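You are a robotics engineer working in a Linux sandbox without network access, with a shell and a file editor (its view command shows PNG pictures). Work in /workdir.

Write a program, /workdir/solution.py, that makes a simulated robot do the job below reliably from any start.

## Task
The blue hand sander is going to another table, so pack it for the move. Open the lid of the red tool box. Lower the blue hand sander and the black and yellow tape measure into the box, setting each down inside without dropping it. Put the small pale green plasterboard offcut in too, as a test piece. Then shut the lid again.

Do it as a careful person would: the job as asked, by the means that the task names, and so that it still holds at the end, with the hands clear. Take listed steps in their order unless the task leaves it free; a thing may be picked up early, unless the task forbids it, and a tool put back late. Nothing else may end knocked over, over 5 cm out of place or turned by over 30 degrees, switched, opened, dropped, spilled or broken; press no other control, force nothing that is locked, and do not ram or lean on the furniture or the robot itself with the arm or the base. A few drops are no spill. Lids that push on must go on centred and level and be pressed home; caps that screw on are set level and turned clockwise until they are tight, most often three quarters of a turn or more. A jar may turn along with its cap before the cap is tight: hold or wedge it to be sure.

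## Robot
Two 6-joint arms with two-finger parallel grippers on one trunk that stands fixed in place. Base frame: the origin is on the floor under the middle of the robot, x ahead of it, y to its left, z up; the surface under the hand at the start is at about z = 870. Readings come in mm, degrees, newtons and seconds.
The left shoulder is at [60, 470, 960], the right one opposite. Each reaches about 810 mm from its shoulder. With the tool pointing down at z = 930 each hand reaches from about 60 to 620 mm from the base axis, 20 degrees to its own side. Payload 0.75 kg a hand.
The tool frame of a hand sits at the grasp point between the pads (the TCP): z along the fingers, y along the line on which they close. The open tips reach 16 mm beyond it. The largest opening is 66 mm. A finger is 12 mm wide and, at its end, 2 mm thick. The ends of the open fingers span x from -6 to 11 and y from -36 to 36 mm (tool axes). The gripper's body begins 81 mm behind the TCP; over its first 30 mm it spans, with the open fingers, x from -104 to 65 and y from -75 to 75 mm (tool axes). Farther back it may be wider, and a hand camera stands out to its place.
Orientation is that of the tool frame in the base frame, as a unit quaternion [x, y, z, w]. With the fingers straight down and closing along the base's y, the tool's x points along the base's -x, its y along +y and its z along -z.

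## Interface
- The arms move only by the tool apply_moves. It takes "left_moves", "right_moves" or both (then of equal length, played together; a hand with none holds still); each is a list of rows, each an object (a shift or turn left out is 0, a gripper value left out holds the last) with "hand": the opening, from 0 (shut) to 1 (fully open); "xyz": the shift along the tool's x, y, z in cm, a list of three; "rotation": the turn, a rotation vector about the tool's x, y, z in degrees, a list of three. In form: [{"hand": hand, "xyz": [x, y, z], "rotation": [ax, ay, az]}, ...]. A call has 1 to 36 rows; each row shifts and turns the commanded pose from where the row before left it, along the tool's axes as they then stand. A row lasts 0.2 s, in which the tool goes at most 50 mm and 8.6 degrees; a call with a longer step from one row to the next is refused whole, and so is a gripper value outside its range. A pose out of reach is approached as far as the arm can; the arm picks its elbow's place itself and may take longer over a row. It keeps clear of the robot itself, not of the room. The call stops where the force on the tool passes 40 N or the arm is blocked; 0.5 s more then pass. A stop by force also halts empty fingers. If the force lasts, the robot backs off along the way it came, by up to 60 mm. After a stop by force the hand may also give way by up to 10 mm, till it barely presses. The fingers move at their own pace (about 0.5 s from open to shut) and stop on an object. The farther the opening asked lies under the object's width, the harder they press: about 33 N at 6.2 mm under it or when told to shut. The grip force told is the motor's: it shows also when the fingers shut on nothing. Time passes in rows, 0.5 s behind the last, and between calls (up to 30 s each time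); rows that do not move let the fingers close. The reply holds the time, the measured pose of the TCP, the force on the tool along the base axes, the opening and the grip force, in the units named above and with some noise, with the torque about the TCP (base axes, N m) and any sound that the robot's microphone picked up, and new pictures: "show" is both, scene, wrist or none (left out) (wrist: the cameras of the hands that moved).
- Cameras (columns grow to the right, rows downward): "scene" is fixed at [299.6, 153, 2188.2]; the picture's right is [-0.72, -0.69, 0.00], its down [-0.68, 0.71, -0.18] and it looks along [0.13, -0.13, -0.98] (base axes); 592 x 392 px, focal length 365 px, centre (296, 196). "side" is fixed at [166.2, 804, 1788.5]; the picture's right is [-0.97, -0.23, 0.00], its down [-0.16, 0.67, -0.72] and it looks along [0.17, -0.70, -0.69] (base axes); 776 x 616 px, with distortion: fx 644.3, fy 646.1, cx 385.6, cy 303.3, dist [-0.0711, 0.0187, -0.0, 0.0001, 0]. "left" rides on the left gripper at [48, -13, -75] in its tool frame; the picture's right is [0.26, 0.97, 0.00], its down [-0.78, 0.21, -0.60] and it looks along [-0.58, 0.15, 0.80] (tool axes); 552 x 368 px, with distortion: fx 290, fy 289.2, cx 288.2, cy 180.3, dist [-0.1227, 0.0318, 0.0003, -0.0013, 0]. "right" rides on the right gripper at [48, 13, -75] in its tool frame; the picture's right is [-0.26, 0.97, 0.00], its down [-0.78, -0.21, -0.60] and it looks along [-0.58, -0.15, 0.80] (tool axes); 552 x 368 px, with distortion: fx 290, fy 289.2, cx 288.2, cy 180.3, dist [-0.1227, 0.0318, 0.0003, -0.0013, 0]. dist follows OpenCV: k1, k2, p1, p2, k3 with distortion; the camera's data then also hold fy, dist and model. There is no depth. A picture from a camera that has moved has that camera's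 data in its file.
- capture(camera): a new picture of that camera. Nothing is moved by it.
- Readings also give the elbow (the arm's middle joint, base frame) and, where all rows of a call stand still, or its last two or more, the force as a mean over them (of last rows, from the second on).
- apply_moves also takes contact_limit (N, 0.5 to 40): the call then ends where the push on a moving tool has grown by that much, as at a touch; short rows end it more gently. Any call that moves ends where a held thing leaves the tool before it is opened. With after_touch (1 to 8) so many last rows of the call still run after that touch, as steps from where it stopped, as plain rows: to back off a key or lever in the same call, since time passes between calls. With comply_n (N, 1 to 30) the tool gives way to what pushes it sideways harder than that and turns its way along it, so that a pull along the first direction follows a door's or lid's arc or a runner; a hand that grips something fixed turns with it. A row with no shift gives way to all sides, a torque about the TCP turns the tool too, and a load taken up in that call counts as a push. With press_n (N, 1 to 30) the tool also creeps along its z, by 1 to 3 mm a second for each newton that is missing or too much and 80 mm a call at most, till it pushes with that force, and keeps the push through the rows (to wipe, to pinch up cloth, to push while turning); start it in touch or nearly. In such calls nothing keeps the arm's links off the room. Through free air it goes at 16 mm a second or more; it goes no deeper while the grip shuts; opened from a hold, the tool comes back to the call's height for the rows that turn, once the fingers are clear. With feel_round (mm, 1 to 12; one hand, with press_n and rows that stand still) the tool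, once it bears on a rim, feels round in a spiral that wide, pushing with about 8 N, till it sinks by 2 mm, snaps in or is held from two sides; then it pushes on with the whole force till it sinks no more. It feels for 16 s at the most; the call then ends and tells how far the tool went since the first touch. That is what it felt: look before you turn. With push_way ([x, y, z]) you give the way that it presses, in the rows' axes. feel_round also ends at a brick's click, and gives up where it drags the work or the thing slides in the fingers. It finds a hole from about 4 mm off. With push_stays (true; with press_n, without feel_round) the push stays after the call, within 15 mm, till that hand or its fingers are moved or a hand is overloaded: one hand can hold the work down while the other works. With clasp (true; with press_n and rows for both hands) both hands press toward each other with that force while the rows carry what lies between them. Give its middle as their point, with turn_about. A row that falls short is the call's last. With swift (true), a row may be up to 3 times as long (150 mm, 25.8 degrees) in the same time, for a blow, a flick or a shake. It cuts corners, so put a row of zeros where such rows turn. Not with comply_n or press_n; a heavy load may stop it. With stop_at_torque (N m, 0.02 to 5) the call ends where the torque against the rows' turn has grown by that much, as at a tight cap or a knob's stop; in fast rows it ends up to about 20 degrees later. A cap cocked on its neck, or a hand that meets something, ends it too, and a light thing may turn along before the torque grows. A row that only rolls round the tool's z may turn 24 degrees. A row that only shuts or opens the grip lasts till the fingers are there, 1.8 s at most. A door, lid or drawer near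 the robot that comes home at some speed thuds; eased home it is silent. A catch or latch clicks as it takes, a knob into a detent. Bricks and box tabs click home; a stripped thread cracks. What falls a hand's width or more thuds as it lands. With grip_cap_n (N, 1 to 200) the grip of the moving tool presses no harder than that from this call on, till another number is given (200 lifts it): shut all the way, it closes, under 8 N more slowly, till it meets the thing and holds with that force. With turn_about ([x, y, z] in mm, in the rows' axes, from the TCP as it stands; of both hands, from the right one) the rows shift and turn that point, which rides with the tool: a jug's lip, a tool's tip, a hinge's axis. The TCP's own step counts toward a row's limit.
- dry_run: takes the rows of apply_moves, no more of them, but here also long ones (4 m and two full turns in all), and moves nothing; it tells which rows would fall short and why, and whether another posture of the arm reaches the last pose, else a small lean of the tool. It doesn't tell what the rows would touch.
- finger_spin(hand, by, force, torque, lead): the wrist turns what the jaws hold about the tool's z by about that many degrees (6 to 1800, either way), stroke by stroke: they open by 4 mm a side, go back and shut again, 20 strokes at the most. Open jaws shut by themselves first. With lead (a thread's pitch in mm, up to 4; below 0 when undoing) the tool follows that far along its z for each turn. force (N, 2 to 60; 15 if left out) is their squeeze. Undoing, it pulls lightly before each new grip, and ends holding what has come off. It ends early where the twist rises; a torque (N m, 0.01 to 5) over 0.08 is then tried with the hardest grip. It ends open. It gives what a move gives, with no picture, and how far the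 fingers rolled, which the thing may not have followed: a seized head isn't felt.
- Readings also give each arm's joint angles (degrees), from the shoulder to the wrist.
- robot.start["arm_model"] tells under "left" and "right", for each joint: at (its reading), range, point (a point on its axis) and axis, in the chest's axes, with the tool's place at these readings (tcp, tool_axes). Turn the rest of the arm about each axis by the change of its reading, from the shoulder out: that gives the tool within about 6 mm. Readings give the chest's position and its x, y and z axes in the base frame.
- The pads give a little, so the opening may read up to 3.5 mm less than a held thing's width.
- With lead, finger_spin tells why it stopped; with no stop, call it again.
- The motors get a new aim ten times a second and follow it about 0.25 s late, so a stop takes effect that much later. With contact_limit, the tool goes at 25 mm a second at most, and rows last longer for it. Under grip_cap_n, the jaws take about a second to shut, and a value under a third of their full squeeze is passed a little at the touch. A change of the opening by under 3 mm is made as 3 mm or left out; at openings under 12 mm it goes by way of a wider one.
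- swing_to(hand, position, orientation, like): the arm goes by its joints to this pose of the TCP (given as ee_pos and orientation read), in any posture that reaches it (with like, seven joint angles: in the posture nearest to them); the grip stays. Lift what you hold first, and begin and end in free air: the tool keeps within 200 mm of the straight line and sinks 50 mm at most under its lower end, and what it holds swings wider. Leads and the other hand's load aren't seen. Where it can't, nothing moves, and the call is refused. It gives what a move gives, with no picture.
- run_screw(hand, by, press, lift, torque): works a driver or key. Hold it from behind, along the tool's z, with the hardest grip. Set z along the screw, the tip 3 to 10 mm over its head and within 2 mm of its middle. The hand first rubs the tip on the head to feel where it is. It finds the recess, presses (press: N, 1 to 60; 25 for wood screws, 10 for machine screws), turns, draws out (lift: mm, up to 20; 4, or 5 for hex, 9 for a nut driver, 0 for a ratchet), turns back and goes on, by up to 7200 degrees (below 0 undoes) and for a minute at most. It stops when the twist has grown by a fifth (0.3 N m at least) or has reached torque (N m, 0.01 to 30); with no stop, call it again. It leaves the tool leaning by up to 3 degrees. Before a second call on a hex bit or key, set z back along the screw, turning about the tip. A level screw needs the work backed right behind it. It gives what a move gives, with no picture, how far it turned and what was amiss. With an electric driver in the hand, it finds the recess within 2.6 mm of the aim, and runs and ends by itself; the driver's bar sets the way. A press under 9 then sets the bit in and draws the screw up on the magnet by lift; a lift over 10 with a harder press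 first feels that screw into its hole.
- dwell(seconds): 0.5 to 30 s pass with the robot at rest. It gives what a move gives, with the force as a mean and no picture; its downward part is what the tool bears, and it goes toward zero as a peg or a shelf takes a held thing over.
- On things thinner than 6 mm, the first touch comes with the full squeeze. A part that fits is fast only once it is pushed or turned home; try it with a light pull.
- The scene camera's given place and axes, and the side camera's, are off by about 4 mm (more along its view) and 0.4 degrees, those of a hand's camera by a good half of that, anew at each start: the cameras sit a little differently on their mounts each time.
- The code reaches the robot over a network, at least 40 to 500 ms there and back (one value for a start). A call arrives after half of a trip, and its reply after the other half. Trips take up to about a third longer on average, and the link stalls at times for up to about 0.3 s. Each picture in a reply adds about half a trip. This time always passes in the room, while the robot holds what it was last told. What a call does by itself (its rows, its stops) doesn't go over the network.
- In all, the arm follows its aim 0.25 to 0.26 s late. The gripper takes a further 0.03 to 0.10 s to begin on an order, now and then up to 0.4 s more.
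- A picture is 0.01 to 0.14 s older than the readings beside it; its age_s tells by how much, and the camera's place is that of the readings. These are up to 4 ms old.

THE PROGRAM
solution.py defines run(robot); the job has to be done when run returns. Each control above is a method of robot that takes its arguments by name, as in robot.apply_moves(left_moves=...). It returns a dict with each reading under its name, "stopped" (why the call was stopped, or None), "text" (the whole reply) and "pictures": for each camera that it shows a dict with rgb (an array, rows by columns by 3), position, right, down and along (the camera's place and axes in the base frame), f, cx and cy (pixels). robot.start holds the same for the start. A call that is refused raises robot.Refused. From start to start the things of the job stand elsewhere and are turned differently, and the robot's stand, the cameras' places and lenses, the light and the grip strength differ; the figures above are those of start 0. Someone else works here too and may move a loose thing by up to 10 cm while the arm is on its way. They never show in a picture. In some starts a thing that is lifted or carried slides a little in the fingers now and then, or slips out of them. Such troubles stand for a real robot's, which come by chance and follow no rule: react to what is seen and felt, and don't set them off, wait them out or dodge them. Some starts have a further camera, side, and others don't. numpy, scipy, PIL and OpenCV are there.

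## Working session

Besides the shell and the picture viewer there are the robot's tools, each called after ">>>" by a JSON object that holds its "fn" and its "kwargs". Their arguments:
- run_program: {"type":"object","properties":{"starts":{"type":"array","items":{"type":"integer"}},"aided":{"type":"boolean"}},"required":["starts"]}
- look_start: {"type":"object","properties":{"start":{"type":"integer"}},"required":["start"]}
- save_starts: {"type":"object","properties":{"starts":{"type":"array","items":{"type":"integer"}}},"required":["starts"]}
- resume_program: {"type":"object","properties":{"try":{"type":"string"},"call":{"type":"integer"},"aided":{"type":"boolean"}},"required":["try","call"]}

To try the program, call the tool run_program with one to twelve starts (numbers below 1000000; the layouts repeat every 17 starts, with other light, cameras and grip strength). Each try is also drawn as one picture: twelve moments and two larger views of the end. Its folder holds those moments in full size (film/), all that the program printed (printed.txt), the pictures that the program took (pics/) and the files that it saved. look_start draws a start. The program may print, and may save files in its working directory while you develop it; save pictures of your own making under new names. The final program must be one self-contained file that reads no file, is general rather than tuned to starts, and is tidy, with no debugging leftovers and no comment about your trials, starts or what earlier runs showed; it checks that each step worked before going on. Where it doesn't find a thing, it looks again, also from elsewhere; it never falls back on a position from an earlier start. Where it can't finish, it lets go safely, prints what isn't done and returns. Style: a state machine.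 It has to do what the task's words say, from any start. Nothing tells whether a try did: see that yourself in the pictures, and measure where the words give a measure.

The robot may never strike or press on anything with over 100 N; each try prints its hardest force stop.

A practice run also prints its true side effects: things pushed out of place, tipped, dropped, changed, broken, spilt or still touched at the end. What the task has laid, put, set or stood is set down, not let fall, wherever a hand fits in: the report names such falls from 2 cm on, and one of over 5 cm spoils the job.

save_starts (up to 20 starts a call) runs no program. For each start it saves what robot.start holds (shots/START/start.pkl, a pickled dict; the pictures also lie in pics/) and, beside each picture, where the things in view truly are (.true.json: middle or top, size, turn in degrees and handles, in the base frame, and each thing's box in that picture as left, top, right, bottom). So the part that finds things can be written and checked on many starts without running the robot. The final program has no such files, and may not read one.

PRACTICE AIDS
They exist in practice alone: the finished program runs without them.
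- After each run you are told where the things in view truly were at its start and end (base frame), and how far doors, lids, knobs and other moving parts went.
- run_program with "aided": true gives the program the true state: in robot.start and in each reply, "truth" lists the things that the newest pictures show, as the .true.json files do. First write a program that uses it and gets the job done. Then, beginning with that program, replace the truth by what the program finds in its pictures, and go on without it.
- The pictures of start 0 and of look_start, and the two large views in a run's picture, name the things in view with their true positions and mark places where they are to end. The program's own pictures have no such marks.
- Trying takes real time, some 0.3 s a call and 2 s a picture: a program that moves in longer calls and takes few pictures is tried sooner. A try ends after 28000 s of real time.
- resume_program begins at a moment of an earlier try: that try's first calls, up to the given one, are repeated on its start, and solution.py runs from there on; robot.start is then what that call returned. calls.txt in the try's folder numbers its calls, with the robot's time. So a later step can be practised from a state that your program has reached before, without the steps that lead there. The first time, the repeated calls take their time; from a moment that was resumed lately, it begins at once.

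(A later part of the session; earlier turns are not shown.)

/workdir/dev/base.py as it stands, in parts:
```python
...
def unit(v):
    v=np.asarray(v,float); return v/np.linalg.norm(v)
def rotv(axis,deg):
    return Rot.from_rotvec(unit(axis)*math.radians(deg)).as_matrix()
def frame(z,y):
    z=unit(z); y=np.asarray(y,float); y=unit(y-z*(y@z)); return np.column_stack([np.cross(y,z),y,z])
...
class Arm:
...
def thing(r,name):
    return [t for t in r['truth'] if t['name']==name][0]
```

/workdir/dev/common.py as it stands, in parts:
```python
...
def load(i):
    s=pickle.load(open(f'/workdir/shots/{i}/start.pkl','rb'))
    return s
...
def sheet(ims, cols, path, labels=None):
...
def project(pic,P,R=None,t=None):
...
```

View /workdir/view/a.png

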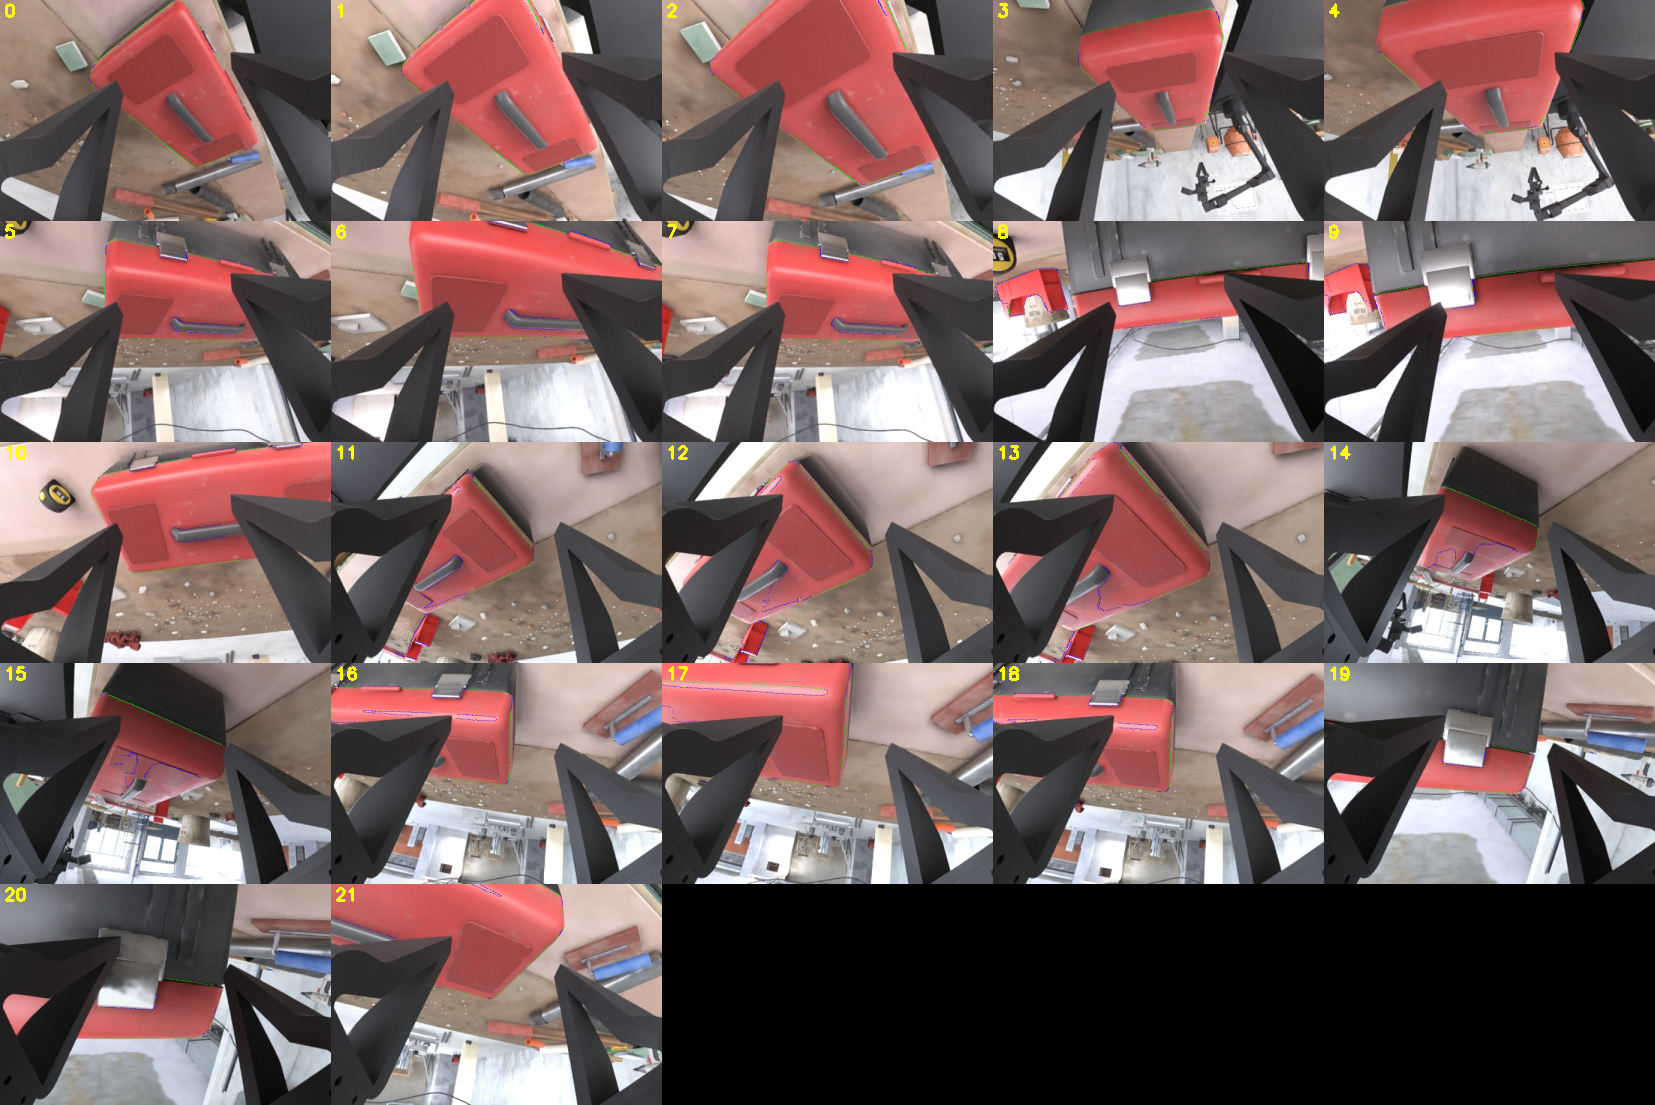

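```bash
cd /workdir
cat >> dev/base.py <<'E'
def ik(side,p,R):
    S=np.array([60,470. if side=='left' else -470,960]); w=p-200*R[:,2]-S
    q1=math.atan2(w[1],w[0]); r=math.hypot(w[0],w[1]); d=np.linalg.norm(w); L1,L2=305.9,300
    c=(d*d-L1*L1-L2*L2)/(2*L1*L2); b=math.acos(np.clip(c,-1,1))
    up=math.atan2(r,w[2])-math.atan2(L2*math.sin(b),L1+L2*math.cos(b))
    F=Rot.from_euler('ZY',[q1,up+b]).as_matrix()
    e=Rot.from_matrix(F.T@R).as_euler('ZYZ')
    return np.round(np.degrees([q1,up-0.1974,b+0.1974,*e])),round(d)
E
cat > dev/e5.py <<'E'
def run(robot):
    log=[]
    try: body(robot,log)
    finally: pickle.dump((robot.start,log),open('log.pkl','wb'))
def body(robot,log):
    A=Arm(robot,'right',log); B=Arm(robot,'left',log); up=np.array([0,0,1.])
    HA=(A.cp,A.cR); HB=(B.cp,B.cR)
    def side(): log.append(('cap','',robot.capture(camera='side')))
    def go(X,way,tag,**k):
        for p,R in way:
            q,d=ik(X.side,p,R)
            if d>590 or q[4]>124 or abs(q[5])>170: print('!!',tag,q,d)
        return X.go(way,tag,**k)
    RA=frame([0.1,0.8,-0.6],[-1,0,0]); ray=unit(RA@np.array([-48,-13,75.]))
    T=np.array([200,130,1180.])
    go(A,[(T-ray*230,RA)],'A')
    for yaw in (0,90):
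        go(B,[(T-up*85,frame(-up,rotv(up,-yaw)@[0,1,0]))],'B')
        A.go([(A.cp,A.cR)],'v',show='wrist')
    go(A,[HA],'home'); go(B,[HB],'home')
    for X,name,z in ((B,'hand sander',938),(A,'tape measure',915)):
        t=thing(robot.start,name); c=np.array(t['centre']); c[2]=z
        u=rotv(up,t['yaw'])@[1,0,0]; u=u*np.sign(u[0]); v=np.cross(up,u)
        for R,ds in ((frame(-up,v),(110,65)),(frame(-up+u*0.5,v),(65,)),(frame(-up+v*np.sign(v[0])*0.3,u*np.sign(u[1])),(90,))):
            ray=unit(R@np.array([-40,0,85.]))
            for d in ds: go(X,[(c-ray*d,R)],name[:5],show='wrist')
        go(X,[HA if X is A else HB],'home')
    t=thing(robot.start,'plasterboard offcut'); c=np.array(t['centre'])
    rad=unit((c-[60,-470,0])*[1,1,0]); tan=np.cross(up,rad)
    R=frame(-up+rad*0.75,tan)
    go(A,[(c+up*150-rad*120,R)],'over',show='wrist')
    go(A,[(c+up*60-rad*60,R)],'over',show='wrist')
    p=c+rad*38+up*40
    go(A,[(p,R)],'over',hand=0.5,show='wrist')
    go(A,[(p-up*10,R)],'down',step=3)
    go(A,[(p-up*40,R)],'touch',step=2,contact_limit=5,show='wrist')
    go(A,[(A.cp+up*2,R)],'lift',show='wrist'); side()
    for k in range(3):
        go(A,[(A.cp-rad*35,R)],'drag',step=6,show='both'); print(thing(A.r,'plasterboard offcut'))
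    side()
    go(A,[(A.cp+up*60,R)],'up',show='both')
E
cat dev/base.py dev/e5.py > solution.py
```

```text
(no output)
```

>>> {"fn": "run_program", "kwargs": {"starts": [3], "aided": true}}

```text
start 3: the program ran to its end; ended at 68 s after 29 calls; force stops 0; side effects: none; picture: runs/006_start3/film.png
truly, at the start (base frame, mm): fitter's tool box lid middle [419.0, 10.0, 1037.0], turned to -0.0 degrees (shut 0.0, open 105.0); hand sander middle [449.0, 328.0, 911.0], turned -174.0 degrees; fitter's tool box middle [420.0, 10.0, 931.0], turned -82.0 degrees; tape measure middle [335.0, -369.0, 903.0], turned -72.0 degrees; plasterboard offcut middle [672.0, -339.0, 880.0], turned -68.0 degrees; steel pipe middle [527.0, 522.0, 902.0], turned -90.0 degrees
truly, at the end (base frame, mm): fitter's tool box lid middle [419.0, 10.0, 1037.0], turned to -0.0 degrees (shut 0.0, open 105.0); hand sander middle [449.0, 328.0, 911.0], turned -174.0 degrees; fitter's tool box middle [420.0, 10.0, 931.0], turned -82.0 degrees; tape measure middle [335.0, -369.0, 903.0], turned -72.0 degrees; plasterboard offcut middle [578.0, -359.0, 880.0], turned -71.0 degrees; plaster flake middle [831.0, -291.0, 877.0], turned 153.0 degrees; plasterboard offcut middle [837.0, -445.0, 880.0], turned -70.0 degrees; rubble lump middle [831.0, -472.0, 898.0], turned -90.0 degrees; plaster crumb middle [809.0, -100.0, 879.0], turned -40.0 degrees; steel pipe middle [527.0, 522.0, 902.0], turned -90.0 degrees; plaster crumb middle [924.0, -200.0, 878.0], turned 50.0 degrees; red roll cradle middle [781.0, -696.0, 949.0], turned -68.0 degrees; plaster flake middle [940.0, -591.0, 877.0], turned 44.0 degrees
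truly, parts that move: fitter's tool box lid turns from 0 (shut) to 105 (open) degrees: -0 at the start, -0 to -0 on the way, -0 at the end
3.5  0.6 -1.1] dR=[ 0.1 -0.3 -0.1] F=[ -7.9   1.7 -10.6] gap=66.0 gf=0.0 stop=None lid -0.0 [525.0, 24.0, 994.0]
over         t=51.1 p=[ 550.7 -367.3 1028.2] dp=[-4.  -3.2 -1.8] dR=[ 0.   0.7 -0.4] F=[-13.4  -3.6  -4.1] gap=66.0 gf=0.0 stop=None lid -0.0 [525.0, 24.0, 994.0]
over         t=53.0 p=[ 609.6 -353.5  939. ] dp=[-3.7 -1.9 -1. ] dR=[-0.3  0.8 -0.2] F=[-14.9  -3.3  -0.2] gap=66.0 gf=0.1 stop=None lid -0.0 [525.0, 24.0, 994.0]
over         t=54.9 p=[ 706.2 -332.9  917.5] dp=[-3.  -1.9 -2.5] dR=[-0.2  0.5 -0.3] F=[-23.1  -3.7  -1.4] gap=32.9 gf=0.1 stop=None lid -0.0 [525.0, 24.0, 994.0]
down         t=56.5 p=[ 708.9 -332.1  909.3] dp=[-0.3 -1.1 -0.7] dR=[-0.2  0.6 -0.3] F=[-8.9 -1.6  2.3] gap=32.9 gf=0.0 stop=None lid -0.0 [525.0, 24.0, 994.0]
touch        t=57.8 p=[ 708.2 -332.4  909. ] dp=[-1.  -1.4 29. ] dR=[-0.4  0.9 -0.3] F=[-17.9  -4.1  -3.7] gap=32.9 gf=0.0 stop=stopped in row 2 (right hand): the force on the tool changed by as much as was asked; the commanded pose now lies on the row's line, as far along as the tool got stopped in row 2 (right hand): the force on the tool changed by as much as was asked; the commanded pose now lies on the row's line, as far along as the tool got lid -0.0 [525.0, 24.0, 994.0]
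lift         t=58.8 p=[ 709.8 -330.8  908.4] dp=[ 1.6  1.6 -2.6] dR=[-0.1  0.3  0.2] F=[16.8  4.4  2.2] gap=32.9 gf=0.0 stop=None lid -0.0 [525.0, 24.0, 994.0]
drag         t=61.1 p=[ 673.3 -338.5  898. ] dp=[ -0.7   1.2 -13. ] dR=[-0.3  1.2  0.3] F=[22.8  4.  -1.5] gap=32.9 gf=0.5 stop=None lid -0.0 [525.0, 24.0, 994.0]
{'name': 'plasterboard offcut', 'centre': [642.0, -344.0, 880.0], 'size': [70.0, 50.0, 12.0], 'yaw': -71.0, 'tilt': 0, 'foot_top_z': [874.0, 886.0]}
drag         t=63.3 p=[ 639.3 -345.9  900.9] dp=[ -0.5   1.2 -10.1] dR=[-0.2  1.1  0.4] F=[18.5  4.6 -3. ] gap=32.9 gf=0.0 stop=None lid -0.0 [525.0, 24.0, 994.0]
{'name': 'plasterboard offcut', 'centre': [611.0, -351.0, 880.0], 'size': [70.0, 50.0, 12.0], 'yaw': -70.0, 'tilt': 0, 'foot_top_z': [874.0, 886.0]}
drag         t=65.4 p=[ 606.1 -353.6  902.3] dp=[ 0.6  0.8 -8.7] dR=[-0.1  0.9  0.4] F=[16.5  5.9 -2.9] gap=32.9 gf=0.1 stop=None lid -0.0 [525.0, 24.0, 994.0]
{'name': 'plasterboard offcut', 'centre': [579.0, -358.0, 880.0], 'size': [70.0, 50.0, 12.0], 'yaw': -71.0, 'tilt': 0, 'foot_top_z': [874.0, 886.0]}
up           t=67.2 p=[ 605.1 -354.7  955.5] dp=[ -0.4  -0.3 -15.5] dR=[-0.2  1.4  0.4] F=[-0.1  1.8 -8.2] gap=32.9 gf=0.0 stop=None lid -0.0 [525.0, 24.0, 994.0]
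```

```bash
cd /workdir; grep -a '!!' runs/006_start3/printed.txt; python3 - <<'E'
import sys; sys.path.insert(0,'dev')
from common import *
from scipy.spatial.transform import Rotation as Rot
st,log=pickle.load(open('runs/006_start3/log.pkl','rb'))
ims=[];im2=[]
for tag,side,r in log:
    if tag=='v':
        pic=r['pictures']['right']; p=np.array(r['left_ee_pos']); R=Rot.from_quat(r['left_orientation']).as_matrix()
        im=cv2.resize(pic['rgb'],None,fx=3,fy=3,interpolation=cv2.INTER_CUBIC)
        im=(255*(im/255)**0.6).astype(np.uint8)
        k=0 if not ims else 1
        for a in range(-100,101,25):
            for z in range(-200,26,25):
                v=np.array([0,0,z*1.]); v[k]=a
                u=project(pic,p+R@v)[0]*3+1
                cv2.circle(im,tuple(u.astype(int)),2,(255,0,0) if a%100 or z%100 else (0,255,0),-1)
        ims.append(im[150:1000,450:1250]); print(R.T@(pic['position']-p))
    elif side in r.get('pictures',{}): im2.append(r['pictures'][side]['rgb'])
sheet(ims,2,'view/a.png'); sheet(im2[:12],3,'view/b.png')
E
```

```text
[  71.15739402 -315.07517254 -107.63080843]
[-311.71902459  -74.399585   -108.90019034]
```

View /workdir/view/a.png

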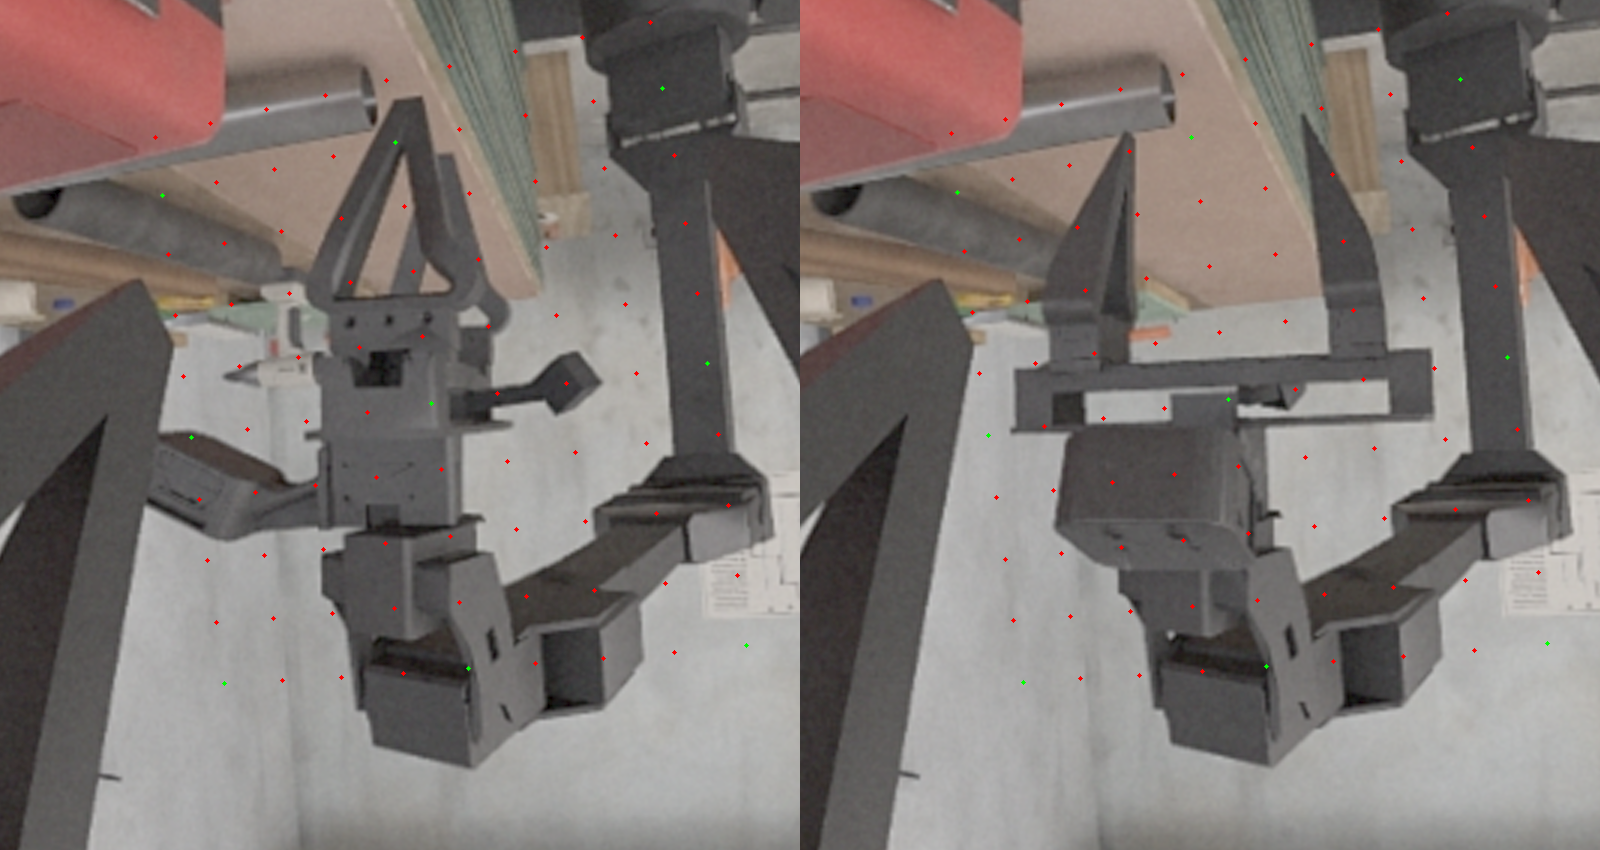

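View /workdir/view/b.png

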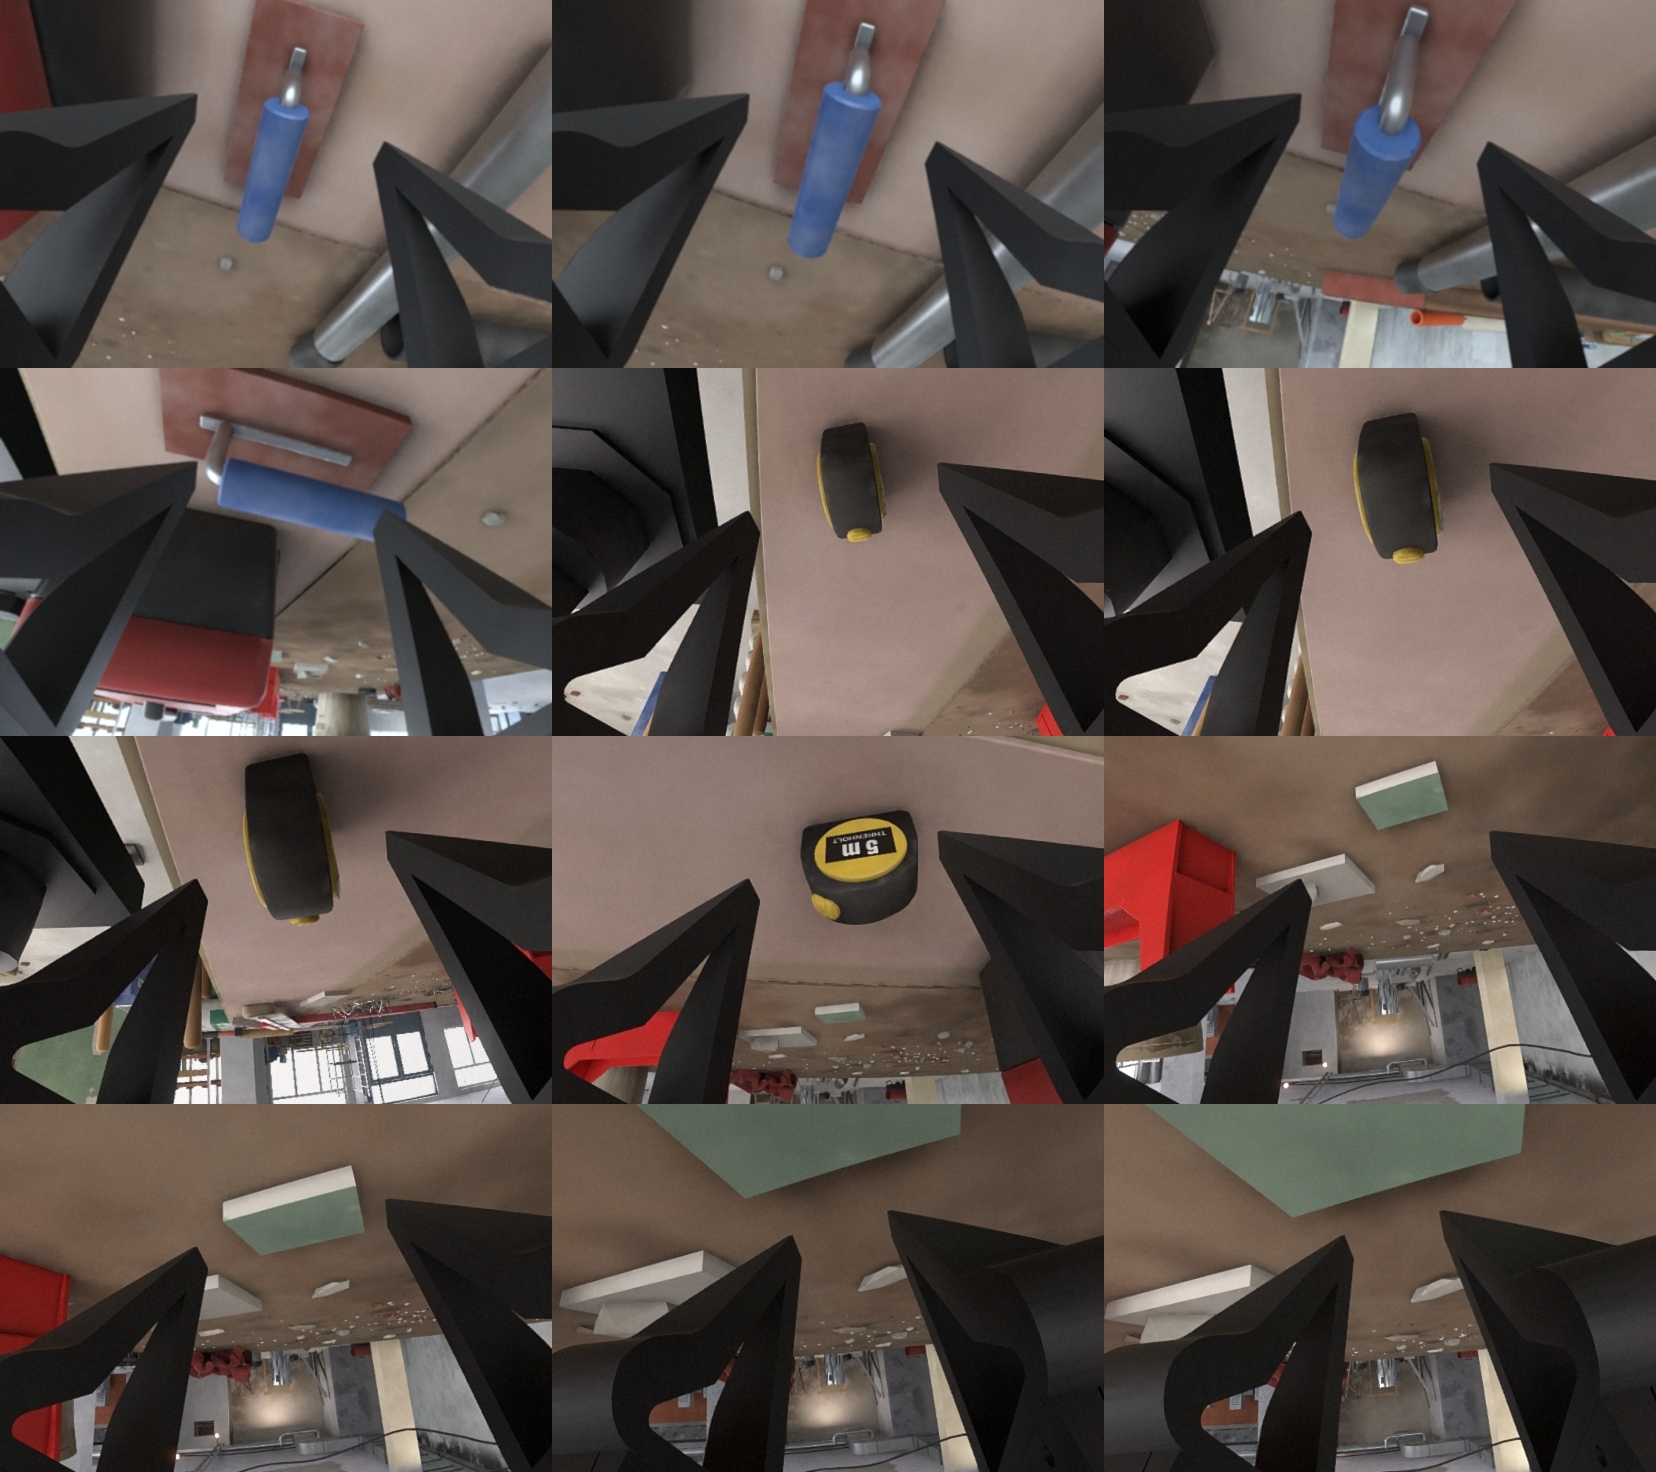

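```bash
cd /workdir
mkdir -p src; cat > src/10_geometry.py <<'E'
"""Pack the hand sander, the tape measure and the plasterboard offcut into the red tool box.

One hand raises the lid by its carrying handle, the other takes it by a side wall and swings
it open; shutting runs the other way round. Things are found by fitting their outlines in the
fixed cameras and once more in the hand's camera just before each grasp. Lengths are in mm,
angles in degrees, and a pose is a pair (position, rotation matrix) in the base frame.
"""
import itertools
import math

import cv2
import numpy as np
from scipy.spatial.transform import Rotation

# ---------------------------------------------------------------------------- geometry

X, Y, Z = np.eye(3)


def unit(v):
    return np.asarray(v, float) / np.linalg.norm(v)


def spin(vector):
    """Rotation matrix of a rotation vector."""
    return cv2.Rodrigues(np.radians(np.asarray(vector, float)))[0]


def spin_of(R):
    """Rotation vector of a rotation matrix."""
    return Rotation.from_matrix(R).as_rotvec(degrees=True)


def frame(z, y):
    """Tool orientation with the fingers along z, closing as nearly along y as they can."""
    z = unit(z)
    y = unit(y - z * (y @ z))
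    return np.column_stack([np.cross(y, z), y, z])


def compose(a, b):
    return a[0] + a[1] @ b[0], a[1] @ b[1]


def inverse(a):
    return -a[1].T @ a[0], a[1].T


def shifted(pose, by):
    return pose[0] + by, pose[1]


def placed(points, pose):
    return points @ pose[1].T + pose[0]


def grid(xs, ys, zs):
    return np.array(list(itertools.product(xs, ys, zs)), float)


def ring(radius, start=0, end=360, count=25):
    angles = np.radians(np.linspace(start, end, count))
    return radius * np.column_stack([np.cos(angles), np.sin(angles)])


def prism(outline, axis, *levels):
    """Points of a flat outline, repeated at the given levels along one axis."""
    return np.vstack([np.insert(outline, axis, level, axis=1) for level in levels])


def rounded_rectangle(centre, half, radius):
    corners = ((1, 1), (-1, 1), (-1, -1), (1, -1))
    return np.vstack([centre + (np.array(half) - radius) * corner + ring(radius, 90 * k, 90 * k + 90, 5)
                      for k, corner in enumerate(corners)])


def between(a, b, step=20.0, turn=5.0):
    """Poses on the straight way from a (left out) to b."""
    rotation = spin_of(a[1].T @ b[1])
    count = max(1, math.ceil(max(np.linalg.norm(b[0] - a[0]) / step, np.linalg.norm(rotation) / turn)))
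    return [(a[0] + (b[0] - a[0]) * t, a[1] @ spin(rotation * t)) for t in np.arange(1, count + 1) / count]


E
cat > src/30_vision.py <<'E'
# ---------------------------------------------------------------------------- vision

# Each colour measure is higher on the thing than around it, by about the given contrast.
COLOURS = {
    "red": (lambda r, g, b: (r - g - 0.7 * np.maximum(g - b, 0)) / (r + 15), 0.14),
    "not red": (lambda r, g, b: (g - r) / (r + 15), 0.15),
    "dark red": (lambda r, g, b: -np.log(r + 15), 0.10),
    "brick": (lambda r, g, b: (r - g) / (r + 15), 0.07),
    "blue": (lambda r, g, b: (b - r) / (np.maximum(b, r) + 15), 0.25),
    "green": (lambda r, g, b: (g - r - np.maximum(b - g, 0)) / (g + 15), 0.10),
    "yellow": (lambda r, g, b: (g - b - np.maximum(r - 1.35 * g, 0)) / (r + 40), 0.20),
    "black": (lambda r, g, b: -np.log(b + 15), 0.30),
}


class View:
    """One picture with its camera. A hand's view knows the hand's pose and where fingers hide things."""

    def __init__(self, picture):
        self.rgb = cv2.GaussianBlur(np.asarray(picture["rgb"], np.float32), (0, 0), 0.7)
        self.position = np.array(picture["position"], float)
        self.axes = np.column_stack([picture["right"], picture["down"], picture["along"]]).astype(float)
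        self.focal = np.array([picture["f"], picture.get("fy", picture["f"])], float)
        self.centre = np.array([picture["cx"], picture["cy"]], float)
        self.lens = np.array(picture.get("dist", np.zeros(5)), float)
        self.hidden = np.zeros(self.rgb.shape[:2], np.uint8)
        self.hand = None
        self.colours = {}

    def colour(self, name):
        if name not in self.colours:
            self.colours[name] = COLOURS[name][0](*cv2.split(self.rgb))
        return self.colours[name]

    def local(self, points):
        return (points - self.position) @ self.axes

    def pixels(self, local):
        x, y = (local[:, :2] / np.maximum(local[:, 2:], 1.0)).T
        k1, k2, p1, p2, k3 = self.lens
        rr = x * x + y * y
        scale = 1 + rr * (k1 + rr * (k2 + rr * k3))
        bent = np.column_stack([x * scale + 2 * p1 * x * y + p2 * (rr + 2 * x * x),
                                y * scale + p1 * (rr + 2 * y * y) + 2 * p2 * x * y])
        return self.centre + self.focal * bent

    def on_level(self, pixels, z):
        """Where the rays through these pixels meet the level z."""
        camera = np.array([[self.focal[0], 0, self.centre[0]], [0, self.focal[1], self.centre[1]], [0, 0, 1]])
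        flat = cv2.undistortPoints(np.array(pixels, float).reshape(-1, 1, 2), camera, self.lens)[:, 0]
        rays = np.column_stack([flat, np.ones(len(flat))]) @ self.axes.T
        return self.position + rays * ((z - self.position[2]) / np.minimum(rays[:, 2:], -1e-3))

    def shows(self, pixels):
        size = np.array(self.hidden.shape[::-1])
        column, row = np.clip(np.round(pixels), 0, size - 1).astype(int).T
        return np.all((pixels > 1) & (pixels < size - 2), axis=1) & (self.hidden[row, column] == 0)

    def outline(self, points, spacing):
        """Samples on the outline of a convex body, as rows of weights on its points, in two
        slightly offset sets whose difference runs clockwise round the body."""
        local = self.local(points)
        ahead = np.flatnonzero(local[:, 2] > 10 + 0.25 * np.hypot(local[:, 0], local[:, 1]))
        if len(ahead) < 3:
            return np.zeros((2, 0, len(points)))
        flat = local[ahead, :2] / local[ahead, 2:] * self.focal
        hull = cv2.convexHull(flat.astype(np.float32), returnPoints=False)[:, 0]
        after = np.roll(hull, -1)
        lengths = np.linalg.norm(flat[after] - flat[hull], axis=1) + 1e-6
        marks = np.arange(spacing / 2, lengths.sum(), spacing)
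        edge = np.searchsorted(np.cumsum(lengths), marks)
        share = 1 - (np.cumsum(lengths)[edge] - marks) / lengths[edge]
        first, second = ahead[hull[edge]], ahead[after[edge]]
        share = share * local[first, 2] / (share * local[first, 2] + (1 - share) * local[second, 2])
        weights = np.zeros((2, len(marks), len(points)))
        for layer, t in zip(weights, (share, share + 1e-3)):
            layer[np.arange(len(marks)), first] += 1 - t
            layer[np.arange(len(marks)), second] += t
        return weights

    def hide(self, points, margin):
        samples = self.outline(points, 8)[0]
        if len(samples) > 2:
            polygon = np.round(self.pixels(self.local(samples @ points))).astype(np.int32)
            cv2.fillPoly(self.hidden, [polygon], 1)
            cv2.polylines(self.hidden, [polygon], True, 1, 2 * margin)

    def edges(self, points, colour, reach, spacing):
        """Seeks, within reach pixels of a body's outline, where the colour drops off outward."""
        here, beside = self.outline(points, spacing)
        pixels = self.pixels(self.local(here @ points))
        along = self.pixels(self.local(beside @ points)) - pixels
        normals = np.column_stack([along[:, 1], -along[:, 0]]) / (np.hypot(*along.T)[:, None] + 1e-12)
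        seen = self.shows(pixels)
        here, pixels, normals = here[seen], pixels[seen], normals[seen]
        if not len(here):
            return here, pixels, normals, np.zeros(0)
        width = max(2, reach // 4)
        steps = np.arange(-reach - width, reach + width + 1)
        track = pixels[:, None] + normals[:, None] * steps[:, None]
        profile = cv2.remap(self.colour(colour), track.astype(np.float32), None, cv2.INTER_LINEAR)
        blind = ~self.shows(track.reshape(-1, 2)).reshape(profile.shape)
        kernel = np.r_[np.ones(width), 0, -np.ones(width)][None] / width
        drop = cv2.filter2D(profile, -1, kernel)[:, width:-width] / COLOURS[colour][1]
        drop[cv2.dilate(blind.astype(np.uint8), np.ones((1, 2 * width + 1)))[:, width:-width] > 0] = 0
        steps = steps[width:-width]
        best = np.argmax(drop * np.exp(-0.7 * (steps / reach) ** 2), axis=1)
        rows = np.arange(len(best))
        for _ in range(2):
            best = np.clip(best, 1, len(steps) - 2)
            best += np.argmax([drop[rows, best + k] for k in (-1, 0, 1)], axis=0) - 1
        best = np.clip(best, 1, len(steps) - 2)
        before, peak, after = (drop[rows, best + k] for k in (-1, 0, 1))
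        offset = steps[best] + np.clip((after - before) / (2 * np.maximum(2 * peak - before - after, 1e-6)), -1, 1)
        return here, pixels + normals * offset[:, None], normals, np.clip(peak, 0, 1) ** 2

    def blobs(self, colour, threshold, z):
        """Patches of a colour, each as points on the level z, with its area there."""
        mask = (self.colour(colour) > threshold) & (self.hidden == 0)
        count, labels, stats, _ = cv2.connectedComponentsWithStats(mask.astype(np.uint8))
        for k in range(1, count):
            if stats[k, cv2.CC_STAT_AREA] >= 4:
                points = self.on_level(np.argwhere(labels == k)[:, ::-1], z)
                ray = np.median(points, axis=0) - self.position
                yield points, len(points) * np.linalg.norm(ray) ** 3 / abs(ray[2]) / self.focal.prod()


class Fit:
    """Adjusts the parameters of a model till its outlines lie on the edges in a view.

    model(x) gives a list of (points of a convex body, colour); guess and doubt are the mean and
    the spread of what is known beforehand. quality is the share of the outline that was matched.
    """

    def __init__(self, view, model, guess, doubt, reach, spacing=3.0):
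        self.x = guess = np.array(guess, float)
        doubt = np.array(doubt, float)
        self.quality = self.matched = 0.0
        reaches = [3, 3]
        while reaches[0] < reach:
            reaches.insert(0, math.ceil(reaches[0] * 1.5))
        for reach in [reaches[0]] + reaches:
            found = [view.edges(points, colour, reach, spacing) for points, colour in model(self.x)]
            targets, normals, strength = (np.concatenate([f[k] for f in found]) for k in (1, 2, 3))
            if len(targets) < 8:
                self.quality = self.matched = 0.0
                return

            def misses(x):
                points = np.vstack([f[0] @ body for f, (body, _) in zip(found, model(x))])
                return np.sum((view.pixels(view.local(points)) - targets) * normals, axis=1)

            miss = misses(self.x)
            slopes = np.column_stack([(misses(self.x + 0.01 * e) - miss) / 0.01 for e in np.eye(len(guess))])
            step = np.zeros(len(guess))
            for scale in np.array([1.0, 0.5, 0.3, 0.25]) * reach:
                weights = strength / (1 + ((miss + slopes @ step) / scale) ** 2) ** 2 / (0.4 * reach + 0.6) ** 2
                self.certainty = slopes.T @ (slopes * weights[:, None]) + np.diag(doubt ** -2)
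                step = np.linalg.solve(self.certainty, (guess - self.x) / doubt ** 2 - slopes.T @ (weights * miss))
            self.x = self.x + step
            self.matched = float(np.sum(strength / (1 + ((miss + slopes @ step) / 1.5) ** 4)))
            self.quality = self.matched / len(targets)
            self.marks = targets, strength, miss + slopes @ step


E
cat > dev/shape.py <<'E'
# joint shape fit: alternate per-view pose fits and one shared shape fit
import sys; sys.path.insert(0,'/workdir/dev')
from common import *
for f in ('10_geometry','30_vision'): exec(open(f'/workdir/src/{f}.py').read())
np.set_printoptions(suppress=True,linewidth=200,precision=2)
def draw(view,fit,sc=1,crop=None):
    im=cv2.resize(view.rgb.astype(np.uint8),None,fx=sc,fy=sc,interpolation=cv2.INTER_CUBIC)
    if fit.quality>0:
        for (u,v),s,m in zip(*fit.marks):
            cv2.circle(im,(int((u+.5)*sc),int((v+.5)*sc)),1 if sc>1 else 0,(0,255,0) if s>.5 and abs(m)<1 else (255,0,255),-1)
    return im
def joint(views,model,shape,sdoubt,guesses,doubt,reach,spacing=3,rounds=3):
    shape=np.array(shape,float); ns=len(shape)
    for it in range(rounds):
        H=np.zeros((ns,ns)); g=np.zeros(ns); fits=[]
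        for k,v in enumerate(views):
            f=Fit(v,lambda x:model(k,x[:ns],x[ns:]),np.r_[shape,guesses[k]],np.r_[sdoubt,doubt],reach,spacing); fits.append(f)
            if f.quality<0.3: continue
            I=np.linalg.inv(np.linalg.inv(f.certainty)[:ns,:ns]); g+=I@(f.x[:ns]-shape); H+=I-np.diag(np.array(sdoubt,float)**-2)
        shape=shape+np.linalg.solve(H+np.diag(np.array(sdoubt,float)**-2),g)
        print(shape,np.round(np.mean([f.quality for f in fits]),3))
    return shape,fits
if __name__=='__main__':
    views=[];hands=[]
    for i in range(17):
        s=load(i)
        for side in('left','right'):
            views.append(View(s['pictures'][side])); hands.append((np.array(s[side+'_ee_pos']),Rotation.from_quat(s[side+'_orientation']).as_matrix()))
            v=views[-1]; v.hidden[235:]=1; v.hidden[:,:110]=1; v.hidden[:,455:]=1
    def fm(k,s,x):
        xa,xb,zt,t0,xc,xd,t1,g=s
        P=np.vstack([grid([xa,xb],[g,g+t0],[zt]),grid([xc,xd],[g,g+t1],[-25])])
        return [(placed(P*[1,sg,1]+x,hands[k]),'black') for sg in(1,-1)]
    shape,fits=joint(views,fm,[-6,6,16,2,-19,15,17,33],[1,1,1,.5,2,2,2,.1],[np.zeros(3)]*34,[2,2,2.5],12)
    X_=np.array([f.x[8:] for f in fits]); print(X_.std(0), X_[::2].mean(0),X_[1::2].mean(0)); print([round(f.quality,2) for f in fits])
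    sheet([draw(views[k],fits[k],2)[100:500,200:950] for k in (0,1,4,5)],2,'view/a.png')
E
python3 dev/shape.py
```

```text
[ -2.18   6.95  15.86   3.99 -10.95  19.37   3.72  32.85] 0.591
[-0.69  8.2  15.07  3.63 -7.67 19.78  2.8  32.35] 0.492
[-0.3   8.81 14.24  3.54 -6.1  20.42  2.46 31.97] 0.498
[1.69 1.74 1.28] [ 0.39 -1.43 -0.07] [ 0.34  0.21 -0.25]
[0.59, 0.5, 0.54, 0.42, 0.52, 0.46, 0.47, 0.51, 0.44, 0.52, 0.47, 0.47, 0.53, 0.48, 0.55, 0.47, 0.52, 0.47, 0.52, 0.52, 0.46, 0.46, 0.56, 0.49, 0.53, 0.51, 0.5, 0.46, 0.49, 0.5, 0.56, 0.48, 0.47, 0.45]
```

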